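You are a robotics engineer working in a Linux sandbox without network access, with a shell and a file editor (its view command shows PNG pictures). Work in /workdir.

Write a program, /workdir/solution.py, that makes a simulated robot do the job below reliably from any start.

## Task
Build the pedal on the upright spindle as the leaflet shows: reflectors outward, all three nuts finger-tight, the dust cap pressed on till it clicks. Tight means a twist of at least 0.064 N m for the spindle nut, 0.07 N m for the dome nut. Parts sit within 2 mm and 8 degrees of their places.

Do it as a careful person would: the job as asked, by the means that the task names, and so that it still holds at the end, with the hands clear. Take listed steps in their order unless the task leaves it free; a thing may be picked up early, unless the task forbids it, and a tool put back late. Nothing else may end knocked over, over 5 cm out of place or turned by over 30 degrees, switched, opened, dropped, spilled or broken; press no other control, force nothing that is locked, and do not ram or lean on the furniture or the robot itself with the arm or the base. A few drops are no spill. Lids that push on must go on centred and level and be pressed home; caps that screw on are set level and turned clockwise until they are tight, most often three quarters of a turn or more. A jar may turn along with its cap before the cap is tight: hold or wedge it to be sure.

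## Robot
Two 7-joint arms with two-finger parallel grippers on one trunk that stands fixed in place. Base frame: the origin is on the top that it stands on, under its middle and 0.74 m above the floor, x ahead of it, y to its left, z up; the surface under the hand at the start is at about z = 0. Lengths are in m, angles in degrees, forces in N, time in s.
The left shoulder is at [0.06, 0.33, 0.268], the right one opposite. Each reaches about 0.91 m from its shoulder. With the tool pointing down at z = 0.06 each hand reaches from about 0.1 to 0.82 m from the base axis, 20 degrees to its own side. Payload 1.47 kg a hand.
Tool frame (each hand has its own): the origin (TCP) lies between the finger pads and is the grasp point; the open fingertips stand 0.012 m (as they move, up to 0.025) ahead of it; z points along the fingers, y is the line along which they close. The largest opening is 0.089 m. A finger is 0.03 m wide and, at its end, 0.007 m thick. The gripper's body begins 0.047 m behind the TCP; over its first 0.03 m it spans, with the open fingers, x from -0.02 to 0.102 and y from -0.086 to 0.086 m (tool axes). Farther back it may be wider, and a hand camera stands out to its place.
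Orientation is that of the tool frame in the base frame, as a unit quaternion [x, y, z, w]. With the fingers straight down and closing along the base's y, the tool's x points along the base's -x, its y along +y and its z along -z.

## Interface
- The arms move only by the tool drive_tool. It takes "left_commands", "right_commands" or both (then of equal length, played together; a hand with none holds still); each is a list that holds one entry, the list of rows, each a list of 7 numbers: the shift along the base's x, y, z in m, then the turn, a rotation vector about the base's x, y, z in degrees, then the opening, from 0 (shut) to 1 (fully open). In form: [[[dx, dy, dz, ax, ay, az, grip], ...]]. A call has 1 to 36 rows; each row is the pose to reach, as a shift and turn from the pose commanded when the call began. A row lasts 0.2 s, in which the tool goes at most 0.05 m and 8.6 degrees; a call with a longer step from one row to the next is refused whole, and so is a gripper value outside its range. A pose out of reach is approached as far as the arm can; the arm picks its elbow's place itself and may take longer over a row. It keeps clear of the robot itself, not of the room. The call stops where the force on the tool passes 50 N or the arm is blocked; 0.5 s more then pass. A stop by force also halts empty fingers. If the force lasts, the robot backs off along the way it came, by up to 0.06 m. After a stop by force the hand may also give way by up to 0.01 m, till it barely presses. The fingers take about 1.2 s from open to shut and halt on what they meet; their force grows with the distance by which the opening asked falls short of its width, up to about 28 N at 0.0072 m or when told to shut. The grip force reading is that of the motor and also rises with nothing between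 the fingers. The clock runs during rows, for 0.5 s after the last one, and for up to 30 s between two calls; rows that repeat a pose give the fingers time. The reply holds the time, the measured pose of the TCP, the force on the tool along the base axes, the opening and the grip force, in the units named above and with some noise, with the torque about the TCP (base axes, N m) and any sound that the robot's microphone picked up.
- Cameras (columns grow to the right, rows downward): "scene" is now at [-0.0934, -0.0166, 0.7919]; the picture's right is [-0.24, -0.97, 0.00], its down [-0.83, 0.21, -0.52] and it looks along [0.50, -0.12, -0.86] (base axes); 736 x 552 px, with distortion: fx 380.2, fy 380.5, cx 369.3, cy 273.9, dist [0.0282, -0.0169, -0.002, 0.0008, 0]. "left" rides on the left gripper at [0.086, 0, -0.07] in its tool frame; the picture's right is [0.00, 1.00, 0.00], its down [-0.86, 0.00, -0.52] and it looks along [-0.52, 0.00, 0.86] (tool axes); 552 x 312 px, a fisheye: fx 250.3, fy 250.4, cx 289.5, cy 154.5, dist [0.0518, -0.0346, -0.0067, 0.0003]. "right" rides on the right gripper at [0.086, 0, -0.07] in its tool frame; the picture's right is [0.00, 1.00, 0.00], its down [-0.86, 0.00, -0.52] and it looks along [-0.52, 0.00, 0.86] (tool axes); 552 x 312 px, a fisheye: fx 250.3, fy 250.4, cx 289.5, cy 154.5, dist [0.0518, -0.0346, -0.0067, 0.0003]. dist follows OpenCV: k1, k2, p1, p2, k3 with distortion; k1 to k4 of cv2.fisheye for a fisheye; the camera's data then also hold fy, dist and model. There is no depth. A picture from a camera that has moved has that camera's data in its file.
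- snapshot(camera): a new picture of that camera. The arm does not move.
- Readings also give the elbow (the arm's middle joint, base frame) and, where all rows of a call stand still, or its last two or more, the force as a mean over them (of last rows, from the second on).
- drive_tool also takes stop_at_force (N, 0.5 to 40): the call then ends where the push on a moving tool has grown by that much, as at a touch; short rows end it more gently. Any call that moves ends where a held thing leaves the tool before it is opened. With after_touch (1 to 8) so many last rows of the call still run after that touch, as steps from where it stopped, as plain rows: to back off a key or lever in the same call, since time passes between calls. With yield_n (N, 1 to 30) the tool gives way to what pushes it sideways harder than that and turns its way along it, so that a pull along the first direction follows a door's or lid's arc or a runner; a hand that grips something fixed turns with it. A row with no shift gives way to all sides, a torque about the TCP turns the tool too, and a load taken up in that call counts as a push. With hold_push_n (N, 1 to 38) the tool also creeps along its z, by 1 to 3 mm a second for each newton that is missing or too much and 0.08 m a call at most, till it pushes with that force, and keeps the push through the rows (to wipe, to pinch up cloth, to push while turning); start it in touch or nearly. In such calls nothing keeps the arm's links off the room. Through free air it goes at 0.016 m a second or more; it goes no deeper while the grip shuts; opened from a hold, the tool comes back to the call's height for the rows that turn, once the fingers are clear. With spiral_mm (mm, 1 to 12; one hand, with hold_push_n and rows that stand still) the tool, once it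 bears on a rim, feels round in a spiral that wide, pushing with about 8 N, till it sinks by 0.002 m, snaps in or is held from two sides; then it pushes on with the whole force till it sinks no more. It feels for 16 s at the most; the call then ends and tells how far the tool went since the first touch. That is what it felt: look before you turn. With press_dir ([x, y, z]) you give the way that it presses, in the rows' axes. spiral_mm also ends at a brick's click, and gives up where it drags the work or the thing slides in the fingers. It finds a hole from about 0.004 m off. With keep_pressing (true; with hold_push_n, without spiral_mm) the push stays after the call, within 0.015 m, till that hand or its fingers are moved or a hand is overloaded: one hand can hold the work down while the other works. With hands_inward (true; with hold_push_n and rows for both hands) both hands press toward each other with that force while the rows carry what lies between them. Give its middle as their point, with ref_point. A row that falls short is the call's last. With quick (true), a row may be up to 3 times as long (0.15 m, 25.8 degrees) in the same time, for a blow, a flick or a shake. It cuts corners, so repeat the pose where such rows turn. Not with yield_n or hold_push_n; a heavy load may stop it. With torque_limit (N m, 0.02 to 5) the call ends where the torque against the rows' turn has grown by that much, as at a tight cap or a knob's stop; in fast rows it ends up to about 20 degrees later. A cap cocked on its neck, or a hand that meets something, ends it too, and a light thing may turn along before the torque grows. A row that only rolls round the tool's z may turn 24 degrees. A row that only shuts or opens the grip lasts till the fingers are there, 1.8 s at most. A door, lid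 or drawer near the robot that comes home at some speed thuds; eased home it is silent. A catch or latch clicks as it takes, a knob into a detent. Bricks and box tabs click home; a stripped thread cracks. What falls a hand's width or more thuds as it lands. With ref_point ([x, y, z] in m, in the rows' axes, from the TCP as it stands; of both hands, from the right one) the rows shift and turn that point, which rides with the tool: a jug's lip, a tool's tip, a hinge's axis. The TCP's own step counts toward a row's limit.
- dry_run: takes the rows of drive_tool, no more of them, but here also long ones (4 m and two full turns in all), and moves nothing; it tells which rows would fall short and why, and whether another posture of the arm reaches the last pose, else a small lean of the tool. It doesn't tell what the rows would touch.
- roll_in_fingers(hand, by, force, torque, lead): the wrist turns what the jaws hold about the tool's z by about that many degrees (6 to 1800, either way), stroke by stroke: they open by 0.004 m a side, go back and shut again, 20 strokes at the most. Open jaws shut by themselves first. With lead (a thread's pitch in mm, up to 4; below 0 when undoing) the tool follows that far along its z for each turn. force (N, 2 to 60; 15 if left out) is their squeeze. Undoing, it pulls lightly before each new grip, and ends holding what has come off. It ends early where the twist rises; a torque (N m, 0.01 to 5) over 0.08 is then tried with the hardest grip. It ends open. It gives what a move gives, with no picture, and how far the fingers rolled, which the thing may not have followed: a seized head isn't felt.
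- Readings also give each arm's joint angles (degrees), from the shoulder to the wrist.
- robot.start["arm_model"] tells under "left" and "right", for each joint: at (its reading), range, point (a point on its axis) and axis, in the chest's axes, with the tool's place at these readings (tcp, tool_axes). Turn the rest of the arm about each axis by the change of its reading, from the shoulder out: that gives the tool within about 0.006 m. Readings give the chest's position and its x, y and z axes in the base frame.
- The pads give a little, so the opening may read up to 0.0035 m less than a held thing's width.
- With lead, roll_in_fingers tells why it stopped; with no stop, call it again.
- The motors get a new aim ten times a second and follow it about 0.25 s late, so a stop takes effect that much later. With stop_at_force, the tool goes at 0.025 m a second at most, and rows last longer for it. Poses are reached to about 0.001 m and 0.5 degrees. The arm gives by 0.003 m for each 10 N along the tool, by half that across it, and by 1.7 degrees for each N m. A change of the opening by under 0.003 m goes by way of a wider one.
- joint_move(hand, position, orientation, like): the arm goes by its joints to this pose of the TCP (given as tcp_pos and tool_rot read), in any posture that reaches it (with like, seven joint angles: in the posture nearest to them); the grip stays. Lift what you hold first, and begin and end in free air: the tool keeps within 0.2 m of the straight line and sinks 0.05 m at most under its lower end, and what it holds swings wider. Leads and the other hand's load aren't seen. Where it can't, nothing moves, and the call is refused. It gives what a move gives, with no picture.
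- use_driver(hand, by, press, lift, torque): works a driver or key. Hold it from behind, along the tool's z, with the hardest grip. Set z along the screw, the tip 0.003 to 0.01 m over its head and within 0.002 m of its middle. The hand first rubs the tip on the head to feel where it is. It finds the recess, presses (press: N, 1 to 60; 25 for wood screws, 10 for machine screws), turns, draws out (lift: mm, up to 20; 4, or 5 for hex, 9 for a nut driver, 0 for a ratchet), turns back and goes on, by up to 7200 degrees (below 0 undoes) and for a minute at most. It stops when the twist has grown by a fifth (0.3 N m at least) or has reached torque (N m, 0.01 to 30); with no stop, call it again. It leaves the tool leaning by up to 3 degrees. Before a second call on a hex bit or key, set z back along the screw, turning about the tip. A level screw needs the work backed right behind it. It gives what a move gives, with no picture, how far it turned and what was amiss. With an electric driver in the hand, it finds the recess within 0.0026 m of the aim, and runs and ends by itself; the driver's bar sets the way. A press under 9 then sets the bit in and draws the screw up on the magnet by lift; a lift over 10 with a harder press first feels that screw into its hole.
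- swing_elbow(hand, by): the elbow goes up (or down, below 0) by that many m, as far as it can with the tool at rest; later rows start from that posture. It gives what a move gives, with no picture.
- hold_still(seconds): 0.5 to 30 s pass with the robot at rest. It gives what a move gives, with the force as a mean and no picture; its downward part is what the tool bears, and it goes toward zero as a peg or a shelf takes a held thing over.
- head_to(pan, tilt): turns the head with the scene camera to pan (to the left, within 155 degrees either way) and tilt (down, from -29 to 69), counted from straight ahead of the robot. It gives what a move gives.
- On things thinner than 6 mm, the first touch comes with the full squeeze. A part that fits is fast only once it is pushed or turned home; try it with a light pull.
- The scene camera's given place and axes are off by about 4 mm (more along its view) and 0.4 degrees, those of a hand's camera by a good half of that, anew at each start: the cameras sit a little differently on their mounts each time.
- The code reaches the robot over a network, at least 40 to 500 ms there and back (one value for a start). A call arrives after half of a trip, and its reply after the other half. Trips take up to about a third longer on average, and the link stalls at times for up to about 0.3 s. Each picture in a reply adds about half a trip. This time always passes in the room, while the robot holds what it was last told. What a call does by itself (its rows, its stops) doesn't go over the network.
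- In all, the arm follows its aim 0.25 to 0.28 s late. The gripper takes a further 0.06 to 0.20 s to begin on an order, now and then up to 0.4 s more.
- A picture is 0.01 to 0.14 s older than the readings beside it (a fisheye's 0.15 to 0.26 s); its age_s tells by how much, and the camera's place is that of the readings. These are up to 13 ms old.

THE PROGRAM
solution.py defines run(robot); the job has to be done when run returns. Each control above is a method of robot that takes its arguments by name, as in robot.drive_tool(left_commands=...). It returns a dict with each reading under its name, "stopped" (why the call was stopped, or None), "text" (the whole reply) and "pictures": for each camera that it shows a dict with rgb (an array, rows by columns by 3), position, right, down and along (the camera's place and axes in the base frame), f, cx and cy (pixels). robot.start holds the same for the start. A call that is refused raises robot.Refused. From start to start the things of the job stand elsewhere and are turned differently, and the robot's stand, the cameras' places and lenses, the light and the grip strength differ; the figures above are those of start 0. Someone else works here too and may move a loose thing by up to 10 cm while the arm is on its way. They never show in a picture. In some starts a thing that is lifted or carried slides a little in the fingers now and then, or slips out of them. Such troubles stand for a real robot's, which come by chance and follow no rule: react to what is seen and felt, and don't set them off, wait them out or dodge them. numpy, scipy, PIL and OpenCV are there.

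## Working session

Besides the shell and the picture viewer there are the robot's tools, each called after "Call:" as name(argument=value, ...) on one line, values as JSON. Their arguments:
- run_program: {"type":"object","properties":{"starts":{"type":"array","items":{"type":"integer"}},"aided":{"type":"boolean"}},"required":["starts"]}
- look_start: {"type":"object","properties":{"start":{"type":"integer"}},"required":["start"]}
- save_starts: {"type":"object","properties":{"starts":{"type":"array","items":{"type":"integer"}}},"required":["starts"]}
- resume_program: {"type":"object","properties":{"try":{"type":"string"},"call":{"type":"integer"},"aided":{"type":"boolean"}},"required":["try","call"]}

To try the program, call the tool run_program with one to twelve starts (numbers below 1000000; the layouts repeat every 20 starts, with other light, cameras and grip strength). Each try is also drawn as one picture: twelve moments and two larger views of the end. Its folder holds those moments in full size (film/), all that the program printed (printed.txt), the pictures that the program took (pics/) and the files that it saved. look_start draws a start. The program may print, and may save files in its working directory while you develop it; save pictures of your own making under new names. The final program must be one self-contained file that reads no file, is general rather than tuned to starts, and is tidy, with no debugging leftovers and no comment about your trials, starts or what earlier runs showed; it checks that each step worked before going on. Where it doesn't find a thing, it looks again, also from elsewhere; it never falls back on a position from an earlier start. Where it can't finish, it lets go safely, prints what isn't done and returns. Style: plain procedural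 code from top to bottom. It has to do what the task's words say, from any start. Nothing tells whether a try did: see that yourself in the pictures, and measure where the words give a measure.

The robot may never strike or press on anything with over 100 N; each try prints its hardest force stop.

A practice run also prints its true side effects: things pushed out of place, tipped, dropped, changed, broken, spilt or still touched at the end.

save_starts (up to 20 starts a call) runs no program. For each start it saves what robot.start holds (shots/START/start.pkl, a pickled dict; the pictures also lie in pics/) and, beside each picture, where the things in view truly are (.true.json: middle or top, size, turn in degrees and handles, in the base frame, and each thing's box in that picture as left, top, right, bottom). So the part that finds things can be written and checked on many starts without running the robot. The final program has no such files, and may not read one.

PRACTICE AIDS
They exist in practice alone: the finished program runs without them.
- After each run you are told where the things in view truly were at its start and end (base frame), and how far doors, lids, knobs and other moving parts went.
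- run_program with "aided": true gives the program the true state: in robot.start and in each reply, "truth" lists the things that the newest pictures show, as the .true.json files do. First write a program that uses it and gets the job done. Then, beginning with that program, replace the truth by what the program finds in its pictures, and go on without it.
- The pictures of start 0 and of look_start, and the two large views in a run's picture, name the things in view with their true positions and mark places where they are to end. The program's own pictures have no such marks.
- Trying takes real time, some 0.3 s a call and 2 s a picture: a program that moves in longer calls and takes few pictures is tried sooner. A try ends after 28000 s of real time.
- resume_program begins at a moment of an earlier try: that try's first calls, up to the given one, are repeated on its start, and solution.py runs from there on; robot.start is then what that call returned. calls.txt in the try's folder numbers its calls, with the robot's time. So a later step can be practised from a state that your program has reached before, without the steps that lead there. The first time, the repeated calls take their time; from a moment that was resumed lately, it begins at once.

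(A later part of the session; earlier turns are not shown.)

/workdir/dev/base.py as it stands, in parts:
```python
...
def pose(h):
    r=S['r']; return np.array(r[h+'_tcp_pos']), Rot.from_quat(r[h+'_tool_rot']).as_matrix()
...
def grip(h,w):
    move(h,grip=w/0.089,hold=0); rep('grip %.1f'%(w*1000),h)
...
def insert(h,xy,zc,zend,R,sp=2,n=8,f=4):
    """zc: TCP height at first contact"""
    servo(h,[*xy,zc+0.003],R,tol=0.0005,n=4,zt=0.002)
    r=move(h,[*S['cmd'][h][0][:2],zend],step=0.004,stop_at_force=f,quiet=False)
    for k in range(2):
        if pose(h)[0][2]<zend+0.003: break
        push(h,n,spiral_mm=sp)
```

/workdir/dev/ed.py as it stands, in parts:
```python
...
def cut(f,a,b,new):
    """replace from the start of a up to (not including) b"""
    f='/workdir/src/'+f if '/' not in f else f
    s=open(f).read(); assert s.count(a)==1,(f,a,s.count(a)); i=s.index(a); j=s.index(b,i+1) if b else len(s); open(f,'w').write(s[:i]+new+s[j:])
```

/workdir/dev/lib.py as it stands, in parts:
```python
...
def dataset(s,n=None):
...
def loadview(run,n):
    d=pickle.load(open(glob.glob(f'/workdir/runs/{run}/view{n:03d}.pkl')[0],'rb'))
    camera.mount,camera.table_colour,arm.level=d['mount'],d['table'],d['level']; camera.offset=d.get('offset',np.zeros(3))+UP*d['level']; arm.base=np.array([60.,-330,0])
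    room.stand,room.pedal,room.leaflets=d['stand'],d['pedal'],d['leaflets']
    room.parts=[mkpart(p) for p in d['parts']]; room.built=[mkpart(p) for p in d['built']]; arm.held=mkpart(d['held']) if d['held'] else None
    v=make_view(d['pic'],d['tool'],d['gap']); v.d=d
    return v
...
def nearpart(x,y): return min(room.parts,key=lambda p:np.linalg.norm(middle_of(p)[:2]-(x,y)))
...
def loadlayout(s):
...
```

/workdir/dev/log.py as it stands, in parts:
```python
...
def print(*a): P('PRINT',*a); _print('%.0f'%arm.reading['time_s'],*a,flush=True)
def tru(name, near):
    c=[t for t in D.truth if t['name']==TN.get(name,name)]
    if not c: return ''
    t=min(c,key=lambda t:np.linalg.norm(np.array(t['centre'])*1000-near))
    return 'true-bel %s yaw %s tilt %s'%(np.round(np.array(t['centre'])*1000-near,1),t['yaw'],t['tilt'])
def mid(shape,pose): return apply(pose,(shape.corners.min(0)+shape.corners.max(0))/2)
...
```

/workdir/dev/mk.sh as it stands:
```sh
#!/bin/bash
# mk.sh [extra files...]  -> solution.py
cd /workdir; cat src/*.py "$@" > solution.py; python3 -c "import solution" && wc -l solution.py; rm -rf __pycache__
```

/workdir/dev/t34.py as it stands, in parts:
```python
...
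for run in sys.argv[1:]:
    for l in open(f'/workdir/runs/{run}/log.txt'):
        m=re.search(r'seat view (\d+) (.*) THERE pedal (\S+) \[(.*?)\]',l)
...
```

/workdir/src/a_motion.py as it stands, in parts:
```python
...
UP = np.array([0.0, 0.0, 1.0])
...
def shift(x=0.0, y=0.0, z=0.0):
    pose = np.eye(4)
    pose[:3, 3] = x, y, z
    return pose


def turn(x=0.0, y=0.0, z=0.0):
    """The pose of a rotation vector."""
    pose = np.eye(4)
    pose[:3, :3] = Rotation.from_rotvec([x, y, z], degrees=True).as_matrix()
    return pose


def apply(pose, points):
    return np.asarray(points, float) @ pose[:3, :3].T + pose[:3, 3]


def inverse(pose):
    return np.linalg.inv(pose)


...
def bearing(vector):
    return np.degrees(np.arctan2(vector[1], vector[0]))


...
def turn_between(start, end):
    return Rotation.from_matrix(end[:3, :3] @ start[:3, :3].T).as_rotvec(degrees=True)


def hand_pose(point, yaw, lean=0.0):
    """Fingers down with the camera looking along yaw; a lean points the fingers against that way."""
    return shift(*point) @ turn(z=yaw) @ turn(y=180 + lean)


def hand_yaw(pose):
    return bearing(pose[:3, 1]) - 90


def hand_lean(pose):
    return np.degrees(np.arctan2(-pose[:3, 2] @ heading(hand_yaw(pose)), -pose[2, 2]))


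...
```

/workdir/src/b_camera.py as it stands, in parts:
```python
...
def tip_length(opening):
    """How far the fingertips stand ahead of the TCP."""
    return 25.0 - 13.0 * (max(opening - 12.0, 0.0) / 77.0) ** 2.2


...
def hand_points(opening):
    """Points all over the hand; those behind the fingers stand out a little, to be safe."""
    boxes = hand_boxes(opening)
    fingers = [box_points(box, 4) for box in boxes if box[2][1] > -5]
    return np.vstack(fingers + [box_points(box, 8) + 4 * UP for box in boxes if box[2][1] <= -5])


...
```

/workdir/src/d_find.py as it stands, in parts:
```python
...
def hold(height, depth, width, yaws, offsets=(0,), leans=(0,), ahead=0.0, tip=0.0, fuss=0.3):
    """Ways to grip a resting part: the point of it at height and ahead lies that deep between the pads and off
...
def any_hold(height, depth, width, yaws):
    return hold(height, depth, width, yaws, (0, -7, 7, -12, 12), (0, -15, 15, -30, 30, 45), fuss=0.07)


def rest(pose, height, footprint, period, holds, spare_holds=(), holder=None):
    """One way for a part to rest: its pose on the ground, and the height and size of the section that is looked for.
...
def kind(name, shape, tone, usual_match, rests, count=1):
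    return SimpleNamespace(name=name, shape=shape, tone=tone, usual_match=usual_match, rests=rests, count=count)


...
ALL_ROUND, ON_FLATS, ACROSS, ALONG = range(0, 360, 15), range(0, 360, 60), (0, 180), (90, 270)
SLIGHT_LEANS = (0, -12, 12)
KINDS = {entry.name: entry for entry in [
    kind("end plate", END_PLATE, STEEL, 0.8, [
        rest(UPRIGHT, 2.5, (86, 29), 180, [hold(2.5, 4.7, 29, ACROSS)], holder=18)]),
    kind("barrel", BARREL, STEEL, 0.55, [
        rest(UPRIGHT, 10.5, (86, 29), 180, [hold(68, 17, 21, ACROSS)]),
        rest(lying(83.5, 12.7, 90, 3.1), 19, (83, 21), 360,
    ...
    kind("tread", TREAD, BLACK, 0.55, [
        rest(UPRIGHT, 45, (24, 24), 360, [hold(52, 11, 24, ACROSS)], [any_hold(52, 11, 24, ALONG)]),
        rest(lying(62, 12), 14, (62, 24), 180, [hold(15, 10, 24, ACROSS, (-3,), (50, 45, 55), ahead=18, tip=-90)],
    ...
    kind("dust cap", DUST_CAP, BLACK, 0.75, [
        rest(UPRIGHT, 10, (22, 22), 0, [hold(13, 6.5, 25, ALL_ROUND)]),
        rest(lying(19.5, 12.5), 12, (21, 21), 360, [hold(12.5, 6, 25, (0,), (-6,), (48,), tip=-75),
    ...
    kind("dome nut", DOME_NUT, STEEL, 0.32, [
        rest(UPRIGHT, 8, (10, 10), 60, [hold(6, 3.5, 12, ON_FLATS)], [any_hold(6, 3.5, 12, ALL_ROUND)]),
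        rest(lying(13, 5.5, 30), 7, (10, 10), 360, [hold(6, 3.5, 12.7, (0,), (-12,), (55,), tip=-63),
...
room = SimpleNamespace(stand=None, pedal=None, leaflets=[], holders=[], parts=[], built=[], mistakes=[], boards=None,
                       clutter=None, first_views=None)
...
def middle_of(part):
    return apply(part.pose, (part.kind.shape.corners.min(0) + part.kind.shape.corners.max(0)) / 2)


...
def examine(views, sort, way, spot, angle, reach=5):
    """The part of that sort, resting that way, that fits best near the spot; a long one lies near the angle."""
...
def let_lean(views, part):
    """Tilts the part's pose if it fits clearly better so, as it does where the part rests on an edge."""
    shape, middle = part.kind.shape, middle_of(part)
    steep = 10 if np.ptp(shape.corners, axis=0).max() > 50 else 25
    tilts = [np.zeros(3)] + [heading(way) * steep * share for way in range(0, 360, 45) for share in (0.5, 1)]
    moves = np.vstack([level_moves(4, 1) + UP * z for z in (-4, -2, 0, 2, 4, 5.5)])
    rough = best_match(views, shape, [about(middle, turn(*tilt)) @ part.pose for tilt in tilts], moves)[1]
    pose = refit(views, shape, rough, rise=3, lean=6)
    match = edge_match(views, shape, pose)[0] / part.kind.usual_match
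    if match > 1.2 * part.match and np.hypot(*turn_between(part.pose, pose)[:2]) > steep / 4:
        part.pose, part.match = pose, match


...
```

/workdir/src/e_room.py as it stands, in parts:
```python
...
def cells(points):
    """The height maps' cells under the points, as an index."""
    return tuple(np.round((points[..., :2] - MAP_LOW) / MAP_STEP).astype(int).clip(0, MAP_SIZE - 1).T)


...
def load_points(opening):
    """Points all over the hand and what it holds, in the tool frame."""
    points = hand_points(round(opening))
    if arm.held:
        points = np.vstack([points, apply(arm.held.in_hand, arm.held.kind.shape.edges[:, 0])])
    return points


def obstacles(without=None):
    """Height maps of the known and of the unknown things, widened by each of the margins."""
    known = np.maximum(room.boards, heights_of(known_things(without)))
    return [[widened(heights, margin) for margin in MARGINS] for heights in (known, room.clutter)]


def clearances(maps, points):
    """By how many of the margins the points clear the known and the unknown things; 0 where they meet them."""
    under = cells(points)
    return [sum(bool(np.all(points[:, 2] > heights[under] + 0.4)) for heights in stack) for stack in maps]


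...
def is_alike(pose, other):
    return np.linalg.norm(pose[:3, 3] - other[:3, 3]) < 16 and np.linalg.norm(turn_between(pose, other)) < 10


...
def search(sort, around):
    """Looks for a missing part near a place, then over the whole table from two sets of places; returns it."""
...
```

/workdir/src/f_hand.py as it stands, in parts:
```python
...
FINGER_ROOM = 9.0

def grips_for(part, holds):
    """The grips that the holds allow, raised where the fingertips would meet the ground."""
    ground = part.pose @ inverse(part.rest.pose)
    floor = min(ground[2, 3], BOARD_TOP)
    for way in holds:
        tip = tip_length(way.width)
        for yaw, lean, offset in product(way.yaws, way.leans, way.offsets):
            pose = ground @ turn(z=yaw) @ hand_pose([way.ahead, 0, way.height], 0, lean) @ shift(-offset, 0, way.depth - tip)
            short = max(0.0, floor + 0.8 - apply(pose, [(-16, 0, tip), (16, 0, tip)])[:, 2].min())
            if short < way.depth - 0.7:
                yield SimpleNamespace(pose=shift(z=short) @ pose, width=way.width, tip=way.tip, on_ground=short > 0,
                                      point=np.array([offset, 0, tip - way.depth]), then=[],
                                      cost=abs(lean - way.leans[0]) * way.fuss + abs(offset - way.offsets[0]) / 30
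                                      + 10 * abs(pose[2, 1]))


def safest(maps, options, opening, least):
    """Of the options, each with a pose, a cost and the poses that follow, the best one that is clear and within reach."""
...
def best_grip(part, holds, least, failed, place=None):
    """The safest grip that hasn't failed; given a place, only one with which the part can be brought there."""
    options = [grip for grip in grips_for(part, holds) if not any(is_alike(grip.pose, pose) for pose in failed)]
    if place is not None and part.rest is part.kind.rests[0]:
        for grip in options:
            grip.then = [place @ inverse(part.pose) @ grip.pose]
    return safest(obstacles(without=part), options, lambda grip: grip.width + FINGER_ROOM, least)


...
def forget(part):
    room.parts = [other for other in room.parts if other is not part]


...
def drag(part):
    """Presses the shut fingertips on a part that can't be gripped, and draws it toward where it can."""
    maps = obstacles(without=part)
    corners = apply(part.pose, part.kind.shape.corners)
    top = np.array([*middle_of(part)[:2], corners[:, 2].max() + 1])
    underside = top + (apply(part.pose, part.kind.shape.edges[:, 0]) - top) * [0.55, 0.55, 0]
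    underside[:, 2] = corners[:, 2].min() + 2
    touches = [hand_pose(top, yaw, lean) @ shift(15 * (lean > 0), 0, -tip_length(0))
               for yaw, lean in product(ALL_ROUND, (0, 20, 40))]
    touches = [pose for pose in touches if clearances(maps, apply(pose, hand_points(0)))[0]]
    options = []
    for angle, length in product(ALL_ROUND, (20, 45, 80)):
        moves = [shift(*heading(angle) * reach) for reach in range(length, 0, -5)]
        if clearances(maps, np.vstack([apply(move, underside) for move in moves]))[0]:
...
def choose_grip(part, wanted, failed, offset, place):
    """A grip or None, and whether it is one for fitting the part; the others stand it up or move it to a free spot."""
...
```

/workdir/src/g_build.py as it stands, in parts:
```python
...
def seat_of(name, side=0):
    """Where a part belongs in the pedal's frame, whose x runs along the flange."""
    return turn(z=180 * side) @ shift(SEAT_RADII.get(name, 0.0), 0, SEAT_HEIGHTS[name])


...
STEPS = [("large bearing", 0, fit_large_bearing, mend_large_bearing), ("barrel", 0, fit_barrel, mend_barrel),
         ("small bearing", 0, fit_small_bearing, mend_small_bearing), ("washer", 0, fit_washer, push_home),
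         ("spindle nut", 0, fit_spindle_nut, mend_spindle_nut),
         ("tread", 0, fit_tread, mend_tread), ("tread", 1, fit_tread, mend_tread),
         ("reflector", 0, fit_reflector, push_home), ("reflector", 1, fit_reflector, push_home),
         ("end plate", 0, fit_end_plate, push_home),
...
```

View /workdir/pics/t40.png

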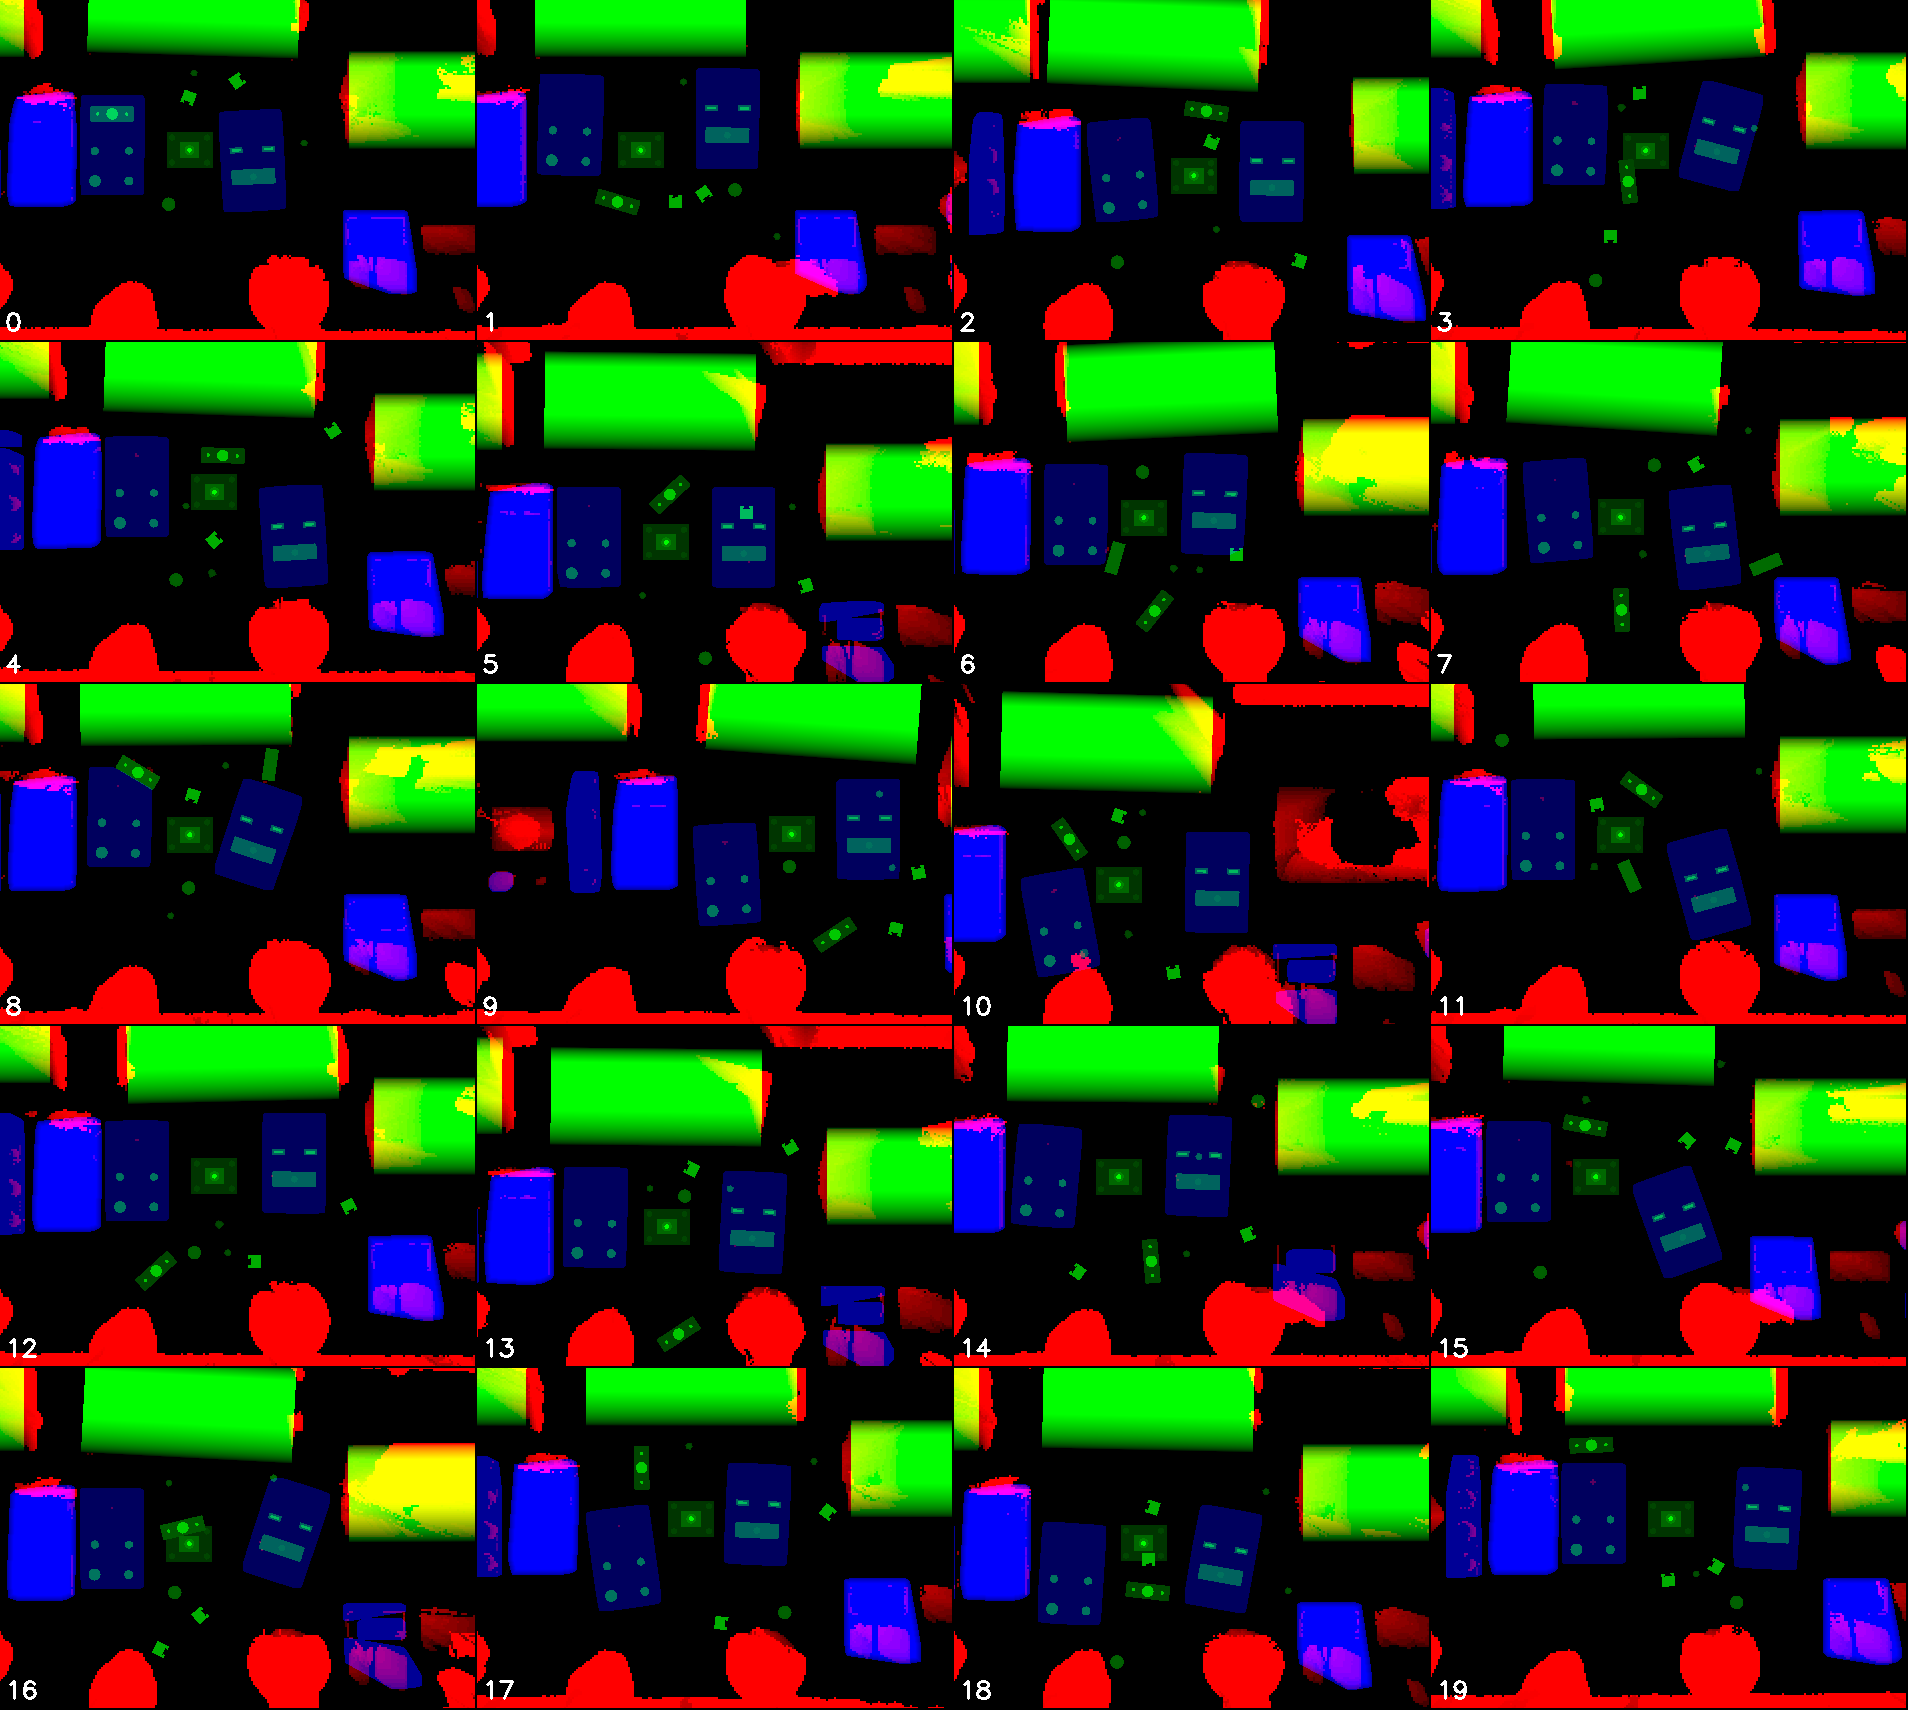

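```bash
cd /workdir; export OMP_NUM_THREADS=1 OPENBLAS_NUM_THREADS=1; cat > dev/t41.py <<'EOF'
exec(open('/workdir/dev/lib.py').read())
def wrist_cost(p): return 0
def limit_cost(p): return 0
def desc(part,g,ready):
    if g is None: return '%s NONE@%d,%d'%(part.kind.name,*middle_of(part)[:2])
    c=clearances(obstacles(part),apply(g.pose,load_points(g.width+FINGER_ROOM)))
    if ready and min(c)>3 and abs(hand_lean(g.pose))<1: return ''
    return '%s%s l%d c%d%d'%(part.kind.name,'' if ready else ' MOVE' if not g.tip else ' TIP',round(hand_lean(g.pose)),*c)
for s in map(int,sys.argv[1:]):
    loadlayout(s); out=[]
    for p in list(filter(is_in_the_way,room.parts)):
        g,r=choose_grip(p,False,[],0,None); out.append('clear:'+desc(p,g,r)); forget(p)
    room.pedal=room.stand@turn(z=90)
    for name,side,*_ in STEPS:
        p=next((p for p in room.parts if p.kind.name==name),None)
        if p is not None:
            g,r=choose_grip(p,True,[],8 if name=='dome nut' else 0,None); out.append(desc(p,g,r)); forget(p)
        room.built.append(SimpleNamespace(kind=KINDS[name],seat=seat_of(name,side)))
    print(s,' | '.join(o for o in out if o),flush=True)
EOF
(python3 dev/t41.py 0 1 2 3 4 5 6 7 8 9 > /tmp/a.txt 2>&1 &  python3 dev/t41.py 10 11 12 13 14 15 16 17 18 19 > /tmp/b.txt 2>&1; wait); cat /tmp/a.txt /tmp/b.txt
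```

```text
0 large bearing l-12 c66 | washer l-12 c66
1 dome nut MOVE l-15 c60
2 clear:dome nut NONE@304,-264 | tread MOVE l-15 c66 | dust cap MOVE l-15 c66
3 clear:barrel MOVE l0 c66 | dome nut MOVE l-15 c56 | dust cap MOVE l-30 c66
4 large bearing l-12 c66 | barrel l0 c26 | washer l-12 c66 | tread MOVE l-15 c65 | dome nut TIP l0 c66 | dome nut MOVE l-30 c16
5 large bearing l-12 c66 | washer l-12 c66 | tread l0 c63 | end plate l0 c61 | dome nut MOVE l-15 c66 | dust cap MOVE l-15 c66
6 tread MOVE l0 c26 | dome nut MOVE l0 c66
7 tread MOVE l-15 c46 | dome nut MOVE l0 c41 | dome nut MOVE l-15 c66
8 tread MOVE l0 c66
9 small bearing l-12 c66 | dust cap MOVE l-15 c66
10 large bearing MOVE l-15 c63 | small bearing l0 c60 | spindle nut MOVE l-15 c66 | tread MOVE l-15 c65 | dome nut MOVE l0 c66
11 clear:tread MOVE l0 c66 | large bearing l-12 c66 | washer l-12 c66 | tread MOVE l0 c66 | dome nut MOVE l-30 c63 | dome nut MOVE l-15 c66 | dust cap MOVE l0 c42
12 large bearing l-12 c66 | washer l-12 c66 | tread MOVE l-15 c66 | dome nut MOVE l0 c66
13 barrel l0 c61 | tread MOVE l0 c26 | dome nut MOVE l-15 c66 | dust cap MOVE l-15 c66
14 large bearing l0 c36 | dome nut MOVE l0 c26 | dust cap MOVE l-15 c31
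15 large bearing l-12 c66 | washer l-12 c66 | tread MOVE l-30 c66 | dome nut MOVE l0 c66 | dome nut NONE@572,-330
16 clear:barrel MOVE l45 c26 | large bearing l-12 c66 | washer l-12 c66 | tread MOVE l-30 c66
17 tread MOVE l-30 c65 | tread MOVE l0 c66 | dome nut MOVE l0 c66 | dust cap MOVE l-15 c66
18 clear:tread MOVE l0 c66 | clear:tread MOVE l0 c66 | dome nut l0 c41 | dome nut MOVE l-15 c66 | dust cap MOVE l-30 c62
19 large bearing l-12 c66 | washer l-12 c66 | dust cap MOVE l-15 c66
```

```bash
cd /workdir; export OMP_NUM_THREADS=1 OPENBLAS_NUM_THREADS=1; cat > dev/t42.py <<'EOF'
exec(open('/workdir/dev/lib.py').read())
def wrist_cost(p): return 0
def limit_cost(p): return 0
loadlayout(2); print(room.stand[:3,3],bearing(room.stand[:3,0]))
p=nearpart(304,-264); print(p.pose[:3,3],bearing(p.pose[:3,0]))
al=list(room.parts)
for q in [None]+al:
    if q is p or q is not None and np.linalg.norm(middle_of(q)[:2]-middle_of(p)[:2])>200: continue
    room.parts=[o for o in al if o is not q]
    maps=obstacles(p)
    ok=[(round(hand_yaw(g.pose)),round(hand_lean(g.pose)),g.point[0],clearances(maps,apply(g.pose,hand_points(round(g.width+FINGER_ROOM))))[0]) for g in grips_for(p,p.rest.spare_holds)]
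    print(q and (q.kind.name,middle_of(q)),[o for o in ok if o[3]>0])
room.parts=[p];room.holders=[]
maps=obstacles(p)
ok=[(round(hand_yaw(g.pose)),round(hand_lean(g.pose)),g.point[0],clearances(maps,apply(g.pose,hand_points(round(g.width+FINGER_ROOM))))[0]) for g in grips_for(p,p.rest.spare_holds)]
print('none',[o for o in ok if o[3]>0])
V,T=dataset(15); print([(t['centre'],t['yaw'],t['tilt']) for t in T if t['name']=='dome nut'])
V,T=dataset(2); print([(t['name'],t['centre'],t['yaw'],t['tilt']) for t in T if t['name'] in('dome nut',)])
EOF
python3 dev/t42.py
```

```text
[ 297.65 -230.68    0.  ] -0.12099676980000365
[ 304.14 -264.73    6.  ] 35.983509024936566
None []
('end plate', array([ 273.4 , -387.06,   19.25])) []
('barrel', array([ 426.68, -255.87,   41.75])) []
('tread', array([ 364.91, -266.66,   31.  ])) []
('reflector', array([ 327.86, -355.43,   40.5 ])) []
('reflector', array([ 327.12, -419.85,   40.5 ])) []
('small bearing', array([ 239.54, -128.34,   24.5 ])) []
('spindle nut', array([ 299.74, -122.74,   25.25])) []
('dome nut', array([ 190.11, -275.68,    6.54])) []
none []
[([0.374, -0.028, 0.006], -4.0, 90), ([0.502, -0.059, 0.007], 104.0, 0)]
[('dome nut', [0.19, -0.275, 0.007], -63.0, 0), ('dome nut', [0.304, -0.263, 0.013], 100.0, 0)]
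```

```bash
cd /workdir; export OMP_NUM_THREADS=1 OPENBLAS_NUM_THREADS=1; cat > dev/t43.py <<'EOF'
exec(open('/workdir/dev/lib.py').read())
loadlayout(2)
p=nearpart(304,-264)
al=list(room.parts)
for label,keep in (('all',al),('no tread/barrel',[q for q in al if q.kind.name not in('tread','barrel')])):
  room.parts=keep
  maps=obstacles(p)
  for fr in (9,5):
    ok=[]
    P=hand_points(12+fr)
    for yaw,lean,off in product(range(0,360,10),(0,-10,10,-15,15,-20,20,-30,30,-40,40,45,55),(0,4,-4,8,-8,12,-12)):
        pose=shift(*p.pose[:3,3])@turn(z=yaw)@hand_pose([0,0,8],0,lean)@shift(-off,0,5.5-tip_length(12))
        q=apply(pose,P); need=max(0,(maps[0][0][cells(q)]+0.8-q[:,2]).max())
        if need<4.5: ok.append((yaw,lean,off,round(need,1),clearances(maps,q+UP*need)))
    print(label,fr,ok)
EOF
python3 dev/t43.py
```

```text
all 9 [(70, -15, -12, np.float64(3.4), [2, 6]), (80, -15, -12, np.float64(3.1), [1, 6]), (80, -20, -8, np.float64(3.6), [1, 6]), (80, -20, -12, np.float64(3.8), [1, 6])]
all 5 [(70, -15, -12, np.float64(2.6), [1, 6]), (80, -20, -12, np.float64(3.9), [2, 6])]
no tread/barrel 9 [(70, -15, -12, np.float64(3.4), [2, 6]), (80, -15, -8, np.float64(3.0), [1, 6]), (80, -15, -12, np.float64(3.1), [1, 6]), (80, -20, -8, np.float64(3.6), [1, 6]), (80, -20, -12, np.float64(3.8), [1, 6]), (250, 0, 12, np.float64(2.5), [1, 6])]
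no tread/barrel 5 [(70, -15, -12, np.float64(2.6), [1, 6]), (80, -15, -8, np.float64(3.1), [2, 6]), (80, -15, -12, np.float64(3.2), [2, 6]), (80, -20, -8, np.float64(3.7), [1, 6]), (80, -20, -12, np.float64(3.9), [2, 6]), (250, 0, 12, np.float64(2.6), [1, 6])]
```

```bash
cd /workdir; export OMP_NUM_THREADS=1 OPENBLAS_NUM_THREADS=1; cat dev/ed.py; python3 - <<'EOF'
import sys; sys.path.insert(0,'dev')
def sub(f,a,b):
    s=open('src/'+f).read(); assert s.count(a)==1,(f,a,s.count(a)); open('src/'+f,'w').write(s.replace(a,b))
sub('f_hand.py','''def grips_for(part, holds):
    """The grips that the holds allow, raised where the fingertips would meet the ground."""''','''def grips_for(part, holds, heights=None):
    """The grips that the holds allow, raised where the fingertips would meet the ground or the map of heights."""''')
sub('f_hand.py','''            if short < way.depth - 0.7:
''','''            if heights is not None and short < way.depth:
                points = apply(pose, hand_points(round(way.width + FINGER_ROOM)))
                short = max(short, np.max(heights[cells(points)] + 0.5 - points[:, 2]))
            if short < way.depth - 0.7:
''')
sub('f_hand.py','''                                      + 10 * abs(pose[2, 1]))''','''                                      + 10 * abs(pose[2, 1]) + short / way.depth)''')
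sub('f_hand.py','''    options = [grip for grip in grips_for(part, holds) if not any(is_alike(grip.pose, pose) for pose in failed)]
''','''    maps = obstacles(without=part)
    options = [grip for grip in grips_for(part, holds, maps[0][0] if least == 1 else None)
               if not any(is_alike(grip.pose, pose) for pose in failed)]
''')
sub('f_hand.py','''    return safest(obstacles(without=part), options, lambda grip''','''    return safest(maps, options, lambda grip''')
sub('d_find.py','SLIGHT_LEANS = (0, -12, 12)','SLIGHT_LEANS, LEANS = (0, -12, 12), (0, -15, 15)')
sub('d_find.py','[hold(52, 11, 24, ACROSS)], [any_hold','[hold(52, 11, 24, ACROSS, leans=LEANS)], [any_hold')
sub('d_find.py','[hold(13, 6.5, 25, ALL_ROUND)]','[hold(13, 6.5, 25, ALL_ROUND, leans=LEANS)]')
sub('d_find.py','[any_hold(6, 3.5, 12, ALL_ROUND)]','[any_hold(7.5, 5, 12, ALL_ROUND)]')
EOF
(python3 dev/t41.py 0 1 2 3 4 5 6 7 8 9 > /tmp/a.txt 2>&1 &  python3 dev/t41.py 10 11 12 13 14 15 16 17 18 19 > /tmp/b.txt 2>&1; wait); cat /tmp/a.txt /tmp/b.txt
```

```text
def sub(f,a,b):
    f='/workdir/src/'+f if '/' not in f else f
    s=open(f).read(); assert s.count(a)==1,(f,a,s.count(a)); open(f,'w').write(s.replace(a,b))
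def cut(f,a,b,new):
    """replace from the start of a up to (not including) b"""
    f='/workdir/src/'+f if '/' not in f else f
    s=open(f).read(); assert s.count(a)==1,(f,a,s.count(a)); i=s.index(a); j=s.index(b,i+1) if b else len(s); open(f,'w').write(s[:i]+new+s[j:])
0 large bearing l-12 c66 | washer l-12 c66
1 dome nut MOVE l45 c41
2 clear:dome nut NONE@304,-264 | tread MOVE l-15 c66 | dust cap l-15 c66
3 clear:barrel MOVE l0 c66 | dome nut MOVE l-15 c56 | dust cap MOVE l-30 c66
4 large bearing l-12 c66 | barrel l0 c26 | washer l-12 c66 | tread MOVE l-15 c65 | dome nut TIP l0 c66 | dome nut MOVE l-15 c36
5 large bearing l-12 c66 | washer l-12 c66 | tread l0 c63 | end plate l0 c61 | dome nut MOVE l0 c56 | dust cap l-15 c65
6 tread MOVE l0 c26 | dome nut MOVE l0 c66
7 tread MOVE l-15 c46 | dome nut MOVE l0 c41 | dome nut MOVE l-15 c66
8 tread MOVE l0 c66
9 small bearing l-12 c66 | dust cap l-15 c66
10 large bearing MOVE l-15 c63 | small bearing l0 c60 | spindle nut MOVE l-15 c66 | tread MOVE l-15 c65 | dome nut MOVE l0 c66
11 clear:tread MOVE l0 c66 | large bearing l-12 c66 | washer l-12 c66 | tread MOVE l0 c66 | dome nut MOVE l-15 c45 | dome nut MOVE l-15 c66 | dust cap l-15 c24
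12 large bearing l-12 c66 | washer l-12 c66 | tread MOVE l-15 c66 | dome nut MOVE l0 c66
13 barrel l0 c61 | tread MOVE l0 c26 | dome nut MOVE l-15 c66 | dust cap l-15 c56
14 large bearing l0 c36 | dome nut MOVE l-30 c56 | dust cap MOVE l-15 c31
15 large bearing l-12 c66 | washer l-12 c66 | tread MOVE l-30 c66 | dome nut MOVE l0 c66 | dome nut NONE@572,-330
16 clear:barrel MOVE l45 c26 | large bearing l-12 c66 | washer l-12 c66 | tread MOVE l-30 c66
17 tread MOVE l-30 c65 | tread MOVE l0 c66 | dome nut MOVE l0 c66 | dust cap l-15 c66
18 clear:tread MOVE l0 c66 | clear:tread MOVE l0 c66 | dome nut l0 c41 | dome nut MOVE l-15 c66 | dust cap MOVE l-30 c62
19 large bearing l-12 c66 | washer l-12 c66 | dust cap l-15 c65
```

```bash
cd /workdir; export OMP_NUM_THREADS=1 OPENBLAS_NUM_THREADS=1; python3 - <<'EOF'
import sys; sys.path.insert(0,'dev')
from ed import *
cut('f_hand.py','''            short = max(0.0, floor + 0.8''','''            if short < way.depth - 0.7:''','''            if heights is None:
                short = max(0.0, floor + 0.8 - apply(pose, [(-16, 0, tip), (16, 0, tip)])[:, 2].min())
            else:
                points = apply(pose, hand_points(round(way.width + FINGER_ROOM)))
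                short = max(0.0, np.max(heights[cells(points)] + 0.8 - points[:, 2]))
''')
EOF
time python3 dev/t41.py 2 1 4
```

```text
2 clear:dome nut MOVE l-15 c16 | tread MOVE l-15 c66 | dust cap l-15 c66
1 dome nut MOVE l45 c41
4 large bearing l-12 c66 | barrel l0 c26 | washer l-12 c66 | tread MOVE l-15 c65 | dome nut TIP l0 c66 | dome nut MOVE l-15 c36
real	0m10.544s
user	0m9.445s
sys	0m1.091s
```

```bash
cd /workdir; export OMP_NUM_THREADS=1 OPENBLAS_NUM_THREADS=1; grep -n "close " runs/022_start3/log.txt | head -12; cat > dev/t44.py <<'EOF'
exec(open('/workdir/dev/lib.py').read())
import re
for run in sys.argv[1:]:
  for line in open(f'/workdir/runs/{run}/log.txt'):
    m=re.search(r'close (.*) views (\d+)\s+\[(.*?)\]',line)
    if not m: continue
    n=int(m[2]); xy=list(map(float,m[3].split()))[:2]
    if n>60 and '022' in run: break
    V=[loadview(run,k) for k in (n,n+1,n+2)]; part=nearpart(*xy); t0=time.time()
    angle = bearing((part.pose @ inverse(part.rest.pose))[:3, 0])
    best = max((examine(V, part.kind, way, middle_of(part)[:2], angle, 4) for way in part.kind.rests), key=lambda seen: seen.match * (1.1 if seen.rest is part.kind.rests[0] else 1))
    m0=best.match; p0=best.pose; t1=time.time()
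    if best.match > 0.25 and best.pose[2, 3] < 15 + best.rest.pose[2, 3]: let_lean(V,best)
    print(run,m[1],n,'%.2f -> %.2f'%(m0,best.match),turn_between(p0,best.pose),'%.1f %.1f'%(t1-t0,time.time()-t1),line[line.find('true-bel'):].strip())
EOF
python3 dev/t44.py 022_start3 021_start0 021_start1
```

```text
5: 156.8    close barrel views 21  [ 282.7 -146.    41.8] yaw 5  match 0.73 true-bel [3.3 1.  1.2] yaw 6.0 tilt 5
19: 220.7    close large bearing views 32  [308.2  -2.3  25. ] yaw 2  match 1.74 true-bel [-0.2  0.3  0. ] yaw -91.0 tilt 0
33: 337.7    close large bearing views 52  [335.8  33.9   3. ] yaw -1  match 0.87 true-bel [0.2 1.1 5. ] yaw -11.0 tilt 150
48: 399.9    close large bearing views 60  [333.2  35.5   3. ] yaw 1  match 1.06 true-bel [ 9.8 -4.5  0. ] yaw -55.0 tilt 180
55: 420.9    close large bearing views 64 NOT THERE [333.2  35.5   3. ] yaw 1  match 1.06 true-bel [ 9.8 -4.5  0. ] yaw -55.0 tilt 180
57: 457.0    close large bearing views 72  [343.   30.5   3. ] yaw 4  match 1.43 true-bel [-0.   0.5 -0. ] yaw -55.0 tilt 180
68: 472.4    close large bearing views 75  [342.9  30.7   3. ] yaw 1  match 1.06 true-bel [0.1 0.3 0. ] yaw -55.0 tilt 180
78: 497.3    close large bearing views 79  [343.   30.6   3. ] yaw 1  match 1.30 true-bel [0.  0.4 0. ] yaw -55.0 tilt 180
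89: 513.5    close large bearing views 82  [343.   30.7   3. ] yaw 4  match 1.14 true-bel [0.  0.3 0. ] yaw -55.0 tilt 180
100: 529.8    close large bearing views 85  [343.2  30.5   3. ] yaw -3  match 1.16 true-bel [-0.2  0.5 -0. ] yaw -55.0 tilt 180
111: 546.5    close large bearing views 88  [343.   30.6   3. ] yaw 3  match 1.09 true-bel [-0.   0.4  0. ] yaw -55.0 tilt 180
122: 563.2    close large bearing views 91  [343.1  30.6   3. ] yaw -2  match 1.15 true-bel [-0.1  0.4 -0. ] yaw -55.0 tilt 180
022_start3 barrel 21 0.73 -> 1.15 [-0.42 -4.65  0.89] 0.3 0.3 true-bel [3.3 1.  1.2] yaw 6.0 tilt 5
022_start3 large bearing 32 1.74 -> 1.74 [0. 0. 0.] 0.1 0.0 true-bel [-0.2  0.3  0. ] yaw -91.0 tilt 0
022_start3 large bearing 52 0.87 -> 1.41 [-30.03  -0.3   -5.83] 0.2 0.1 true-bel [0.2 1.1 5. ] yaw -11.0 tilt 150
022_start3 large bearing 60 1.06 -> 1.06 [0. 0. 0.] 0.1 0.1 true-bel [ 9.8 -4.5  0. ] yaw -55.0 tilt 180
021_start0 large bearing 21 1.67 -> 1.67 [0. 0. 0.] 0.2 0.0 true-bel [ 0.1 -0.  -0. ] yaw -90.0 tilt 0
021_start0 barrel 30 1.25 -> 1.25 [0. 0. 0.] 0.3 0.3 true-bel [-0.  -0.2  0.3] yaw -90.0 tilt 0
021_start0 small bearing 39 1.04 -> 1.04 [0. 0. 0.] 0.2 0.0 true-bel [ 0.4 -0.1  0.5] yaw -90.0 tilt 0
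021_start0 washer 50 1.22 -> 1.22 [0. 0. 0.] 0.0 0.0 true-bel [-0.   0.1  0.1] yaw -90.0 tilt 0
021_start0 spindle nut 59 1.14 -> 1.14 [0. 0. 0.] 0.1 0.0 true-bel [ 0.   0.1 -0.3] yaw -90.0 tilt 0
021_start0 tread 68 1.18 -> 1.18 [0. 0. 0.] 0.3 0.2 true-bel [ 0.6  0.1 -0. ] yaw 159.0 tilt 0
021_start0 tread 77 1.05 -> 1.05 [0. 0. 0.] 0.3 0.2 true-bel [-0.1  0.1 -0. ] yaw -55.0 tilt 0
021_start0 reflector 89 1.17 -> 1.17 [0. 0. 0.] 0.2 0.1 true-bel [-0.1  0.1  0.5] yaw 3.0 tilt 0
021_start0 reflector 102 1.26 -> 1.26 [0. 0. 0.] 0.2 0.1 true-bel [-0.2 -0.4  0.5] yaw 3.0 tilt 0
021_start0 end plate 117 0.98 -> 0.98 [0. 0. 0.] 0.1 0.0 true-bel [ 0.5  0.5 -0.3] yaw -87.0 tilt 0
021_start0 dome nut 126 1.09 -> 1.09 [0. 0. 0.] 0.2 0.1 true-bel [ 0.2 -0.1  0.5] yaw 98.0 tilt 0
021_start0 dome nut 140 0.89 -> 1.10 [-3.39 12.3   5.07] 0.2 0.1 true-bel [-0.2  0.3  0.5] yaw -40.0 tilt 0
021_start0 dust cap 158 1.01 -> 1.01 [0. 0. 0.] 0.2 0.1 true-bel [ 0.3 -0.3  0.2] yaw 60.0 tilt 0
021_start1 large bearing 21 1.70 -> 1.70 [0. 0. 0.] 0.1 0.0 true-bel [-0.  -0.1  0. ] yaw -92.0 tilt 0
021_start1 barrel 30 1.13 -> 1.13 [0. 0. 0.] 0.3 0.4 true-bel [-0.3 -0.7  0.3] yaw 74.0 tilt 0
021_start1 small bearing 39 1.06 -> 1.06 [0. 0. 0.] 0.2 0.0 true-bel [-0.8 -0.   0.5] yaw -92.0 tilt 0
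021_start1 washer 48 1.41 -> 1.41 [0. 0. 0.] 0.0 0.0 true-bel [-0.  -0.4  0.1] yaw -92.0 tilt 0
021_start1 spindle nut 57 1.12 -> 1.12 [0. 0. 0.] 0.2 0.0 true-bel [-0.7 -0.  -0.2] yaw -92.0 tilt 0
021_start1 tread 66 1.12 -> 1.12 [0. 0. 0.] 0.4 0.3 true-bel [-0.5 -0.4 -0. ] yaw -145.0 tilt 0
021_start1 tread 75 1.03 -> 1.03 [0. 0. 0.] 0.5 0.3 true-bel [-0.2 -0.5  0. ] yaw 2.0 tilt 0
021_start1 reflector 87 1.18 -> 1.18 [0. 0. 0.] 0.2 0.1 true-bel [-0.8 -0.1  0.5] yaw -1.0 tilt 0
021_start1 reflector 101 1.17 -> 1.17 [0. 0. 0.] 0.3 0.1 true-bel [-0.5 -0.3  0.5] yaw -1.0 tilt 0
021_start1 end plate 117 1.00 -> 1.00 [0. 0. 0.] 0.1 0.0 true-bel [-0.4 -0.1 -0.2] yaw -91.0 tilt 0
021_start1 dome nut 126 0.97 -> 0.97 [0. 0. 0.] 0.2 0.1 true-bel [-0.7  0.   0.5] yaw 5.0 tilt 0
021_start1 dome nut 137 1.00 -> 1.00 [0. 0. 0.] 0.2 0.1 true-bel [ 0.  -0.8  0.5] yaw -4.0 tilt 0
021_start1 dome nut 179 0.86 -> 0.86 [0. 0. 0.] 0.2 0.1 true-bel [ 0.4 -0.2  1.5] yaw -26.0 tilt 0
021_start1 dome nut 190 0.98 -> 0.98 [0. 0. 0.] 0.2 0.1 true-bel [-0.2 -0.5  0.5] yaw 53.0 tilt 0
021_start1 dust cap 204 0.98 -> 0.98 [0. 0. 0.] 0.2 0.1 true-bel [-0.6 -0.7  0.3] yaw -115.0 tilt 0
```

```bash
cd /workdir; export OMP_NUM_THREADS=1 OPENBLAS_NUM_THREADS=1; python3 - <<'EOF'
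import sys; sys.path.insert(0,'dev')
from ed import *
sub('d_find.py','if match > 1.2 * part.match and','if match > 1.3 * part.match and')
sub('f_hand.py','''    if best.match > 0.25 and best.pose[2, 3] < 15 + best.rest.pose[2, 3]:
''','''    under, known = cells(apply(best.pose, part.kind.shape.corners)), obstacles(without=part)[0]
    on_uneven_ground = known[3][under].max() > known[0][under].min() + 2
    if best.match > 0.25 and on_uneven_ground and best.pose[2, 3] < 15 + best.rest.pose[2, 3]:
''')
EOF
dev/mk.sh dev/log.py; python3 dev/mock.py 2>&1 | tail -4
```

```text
2157 solution.py
971 The pedal is built.
973 END real 34 cpu 35
973 calls 973
```

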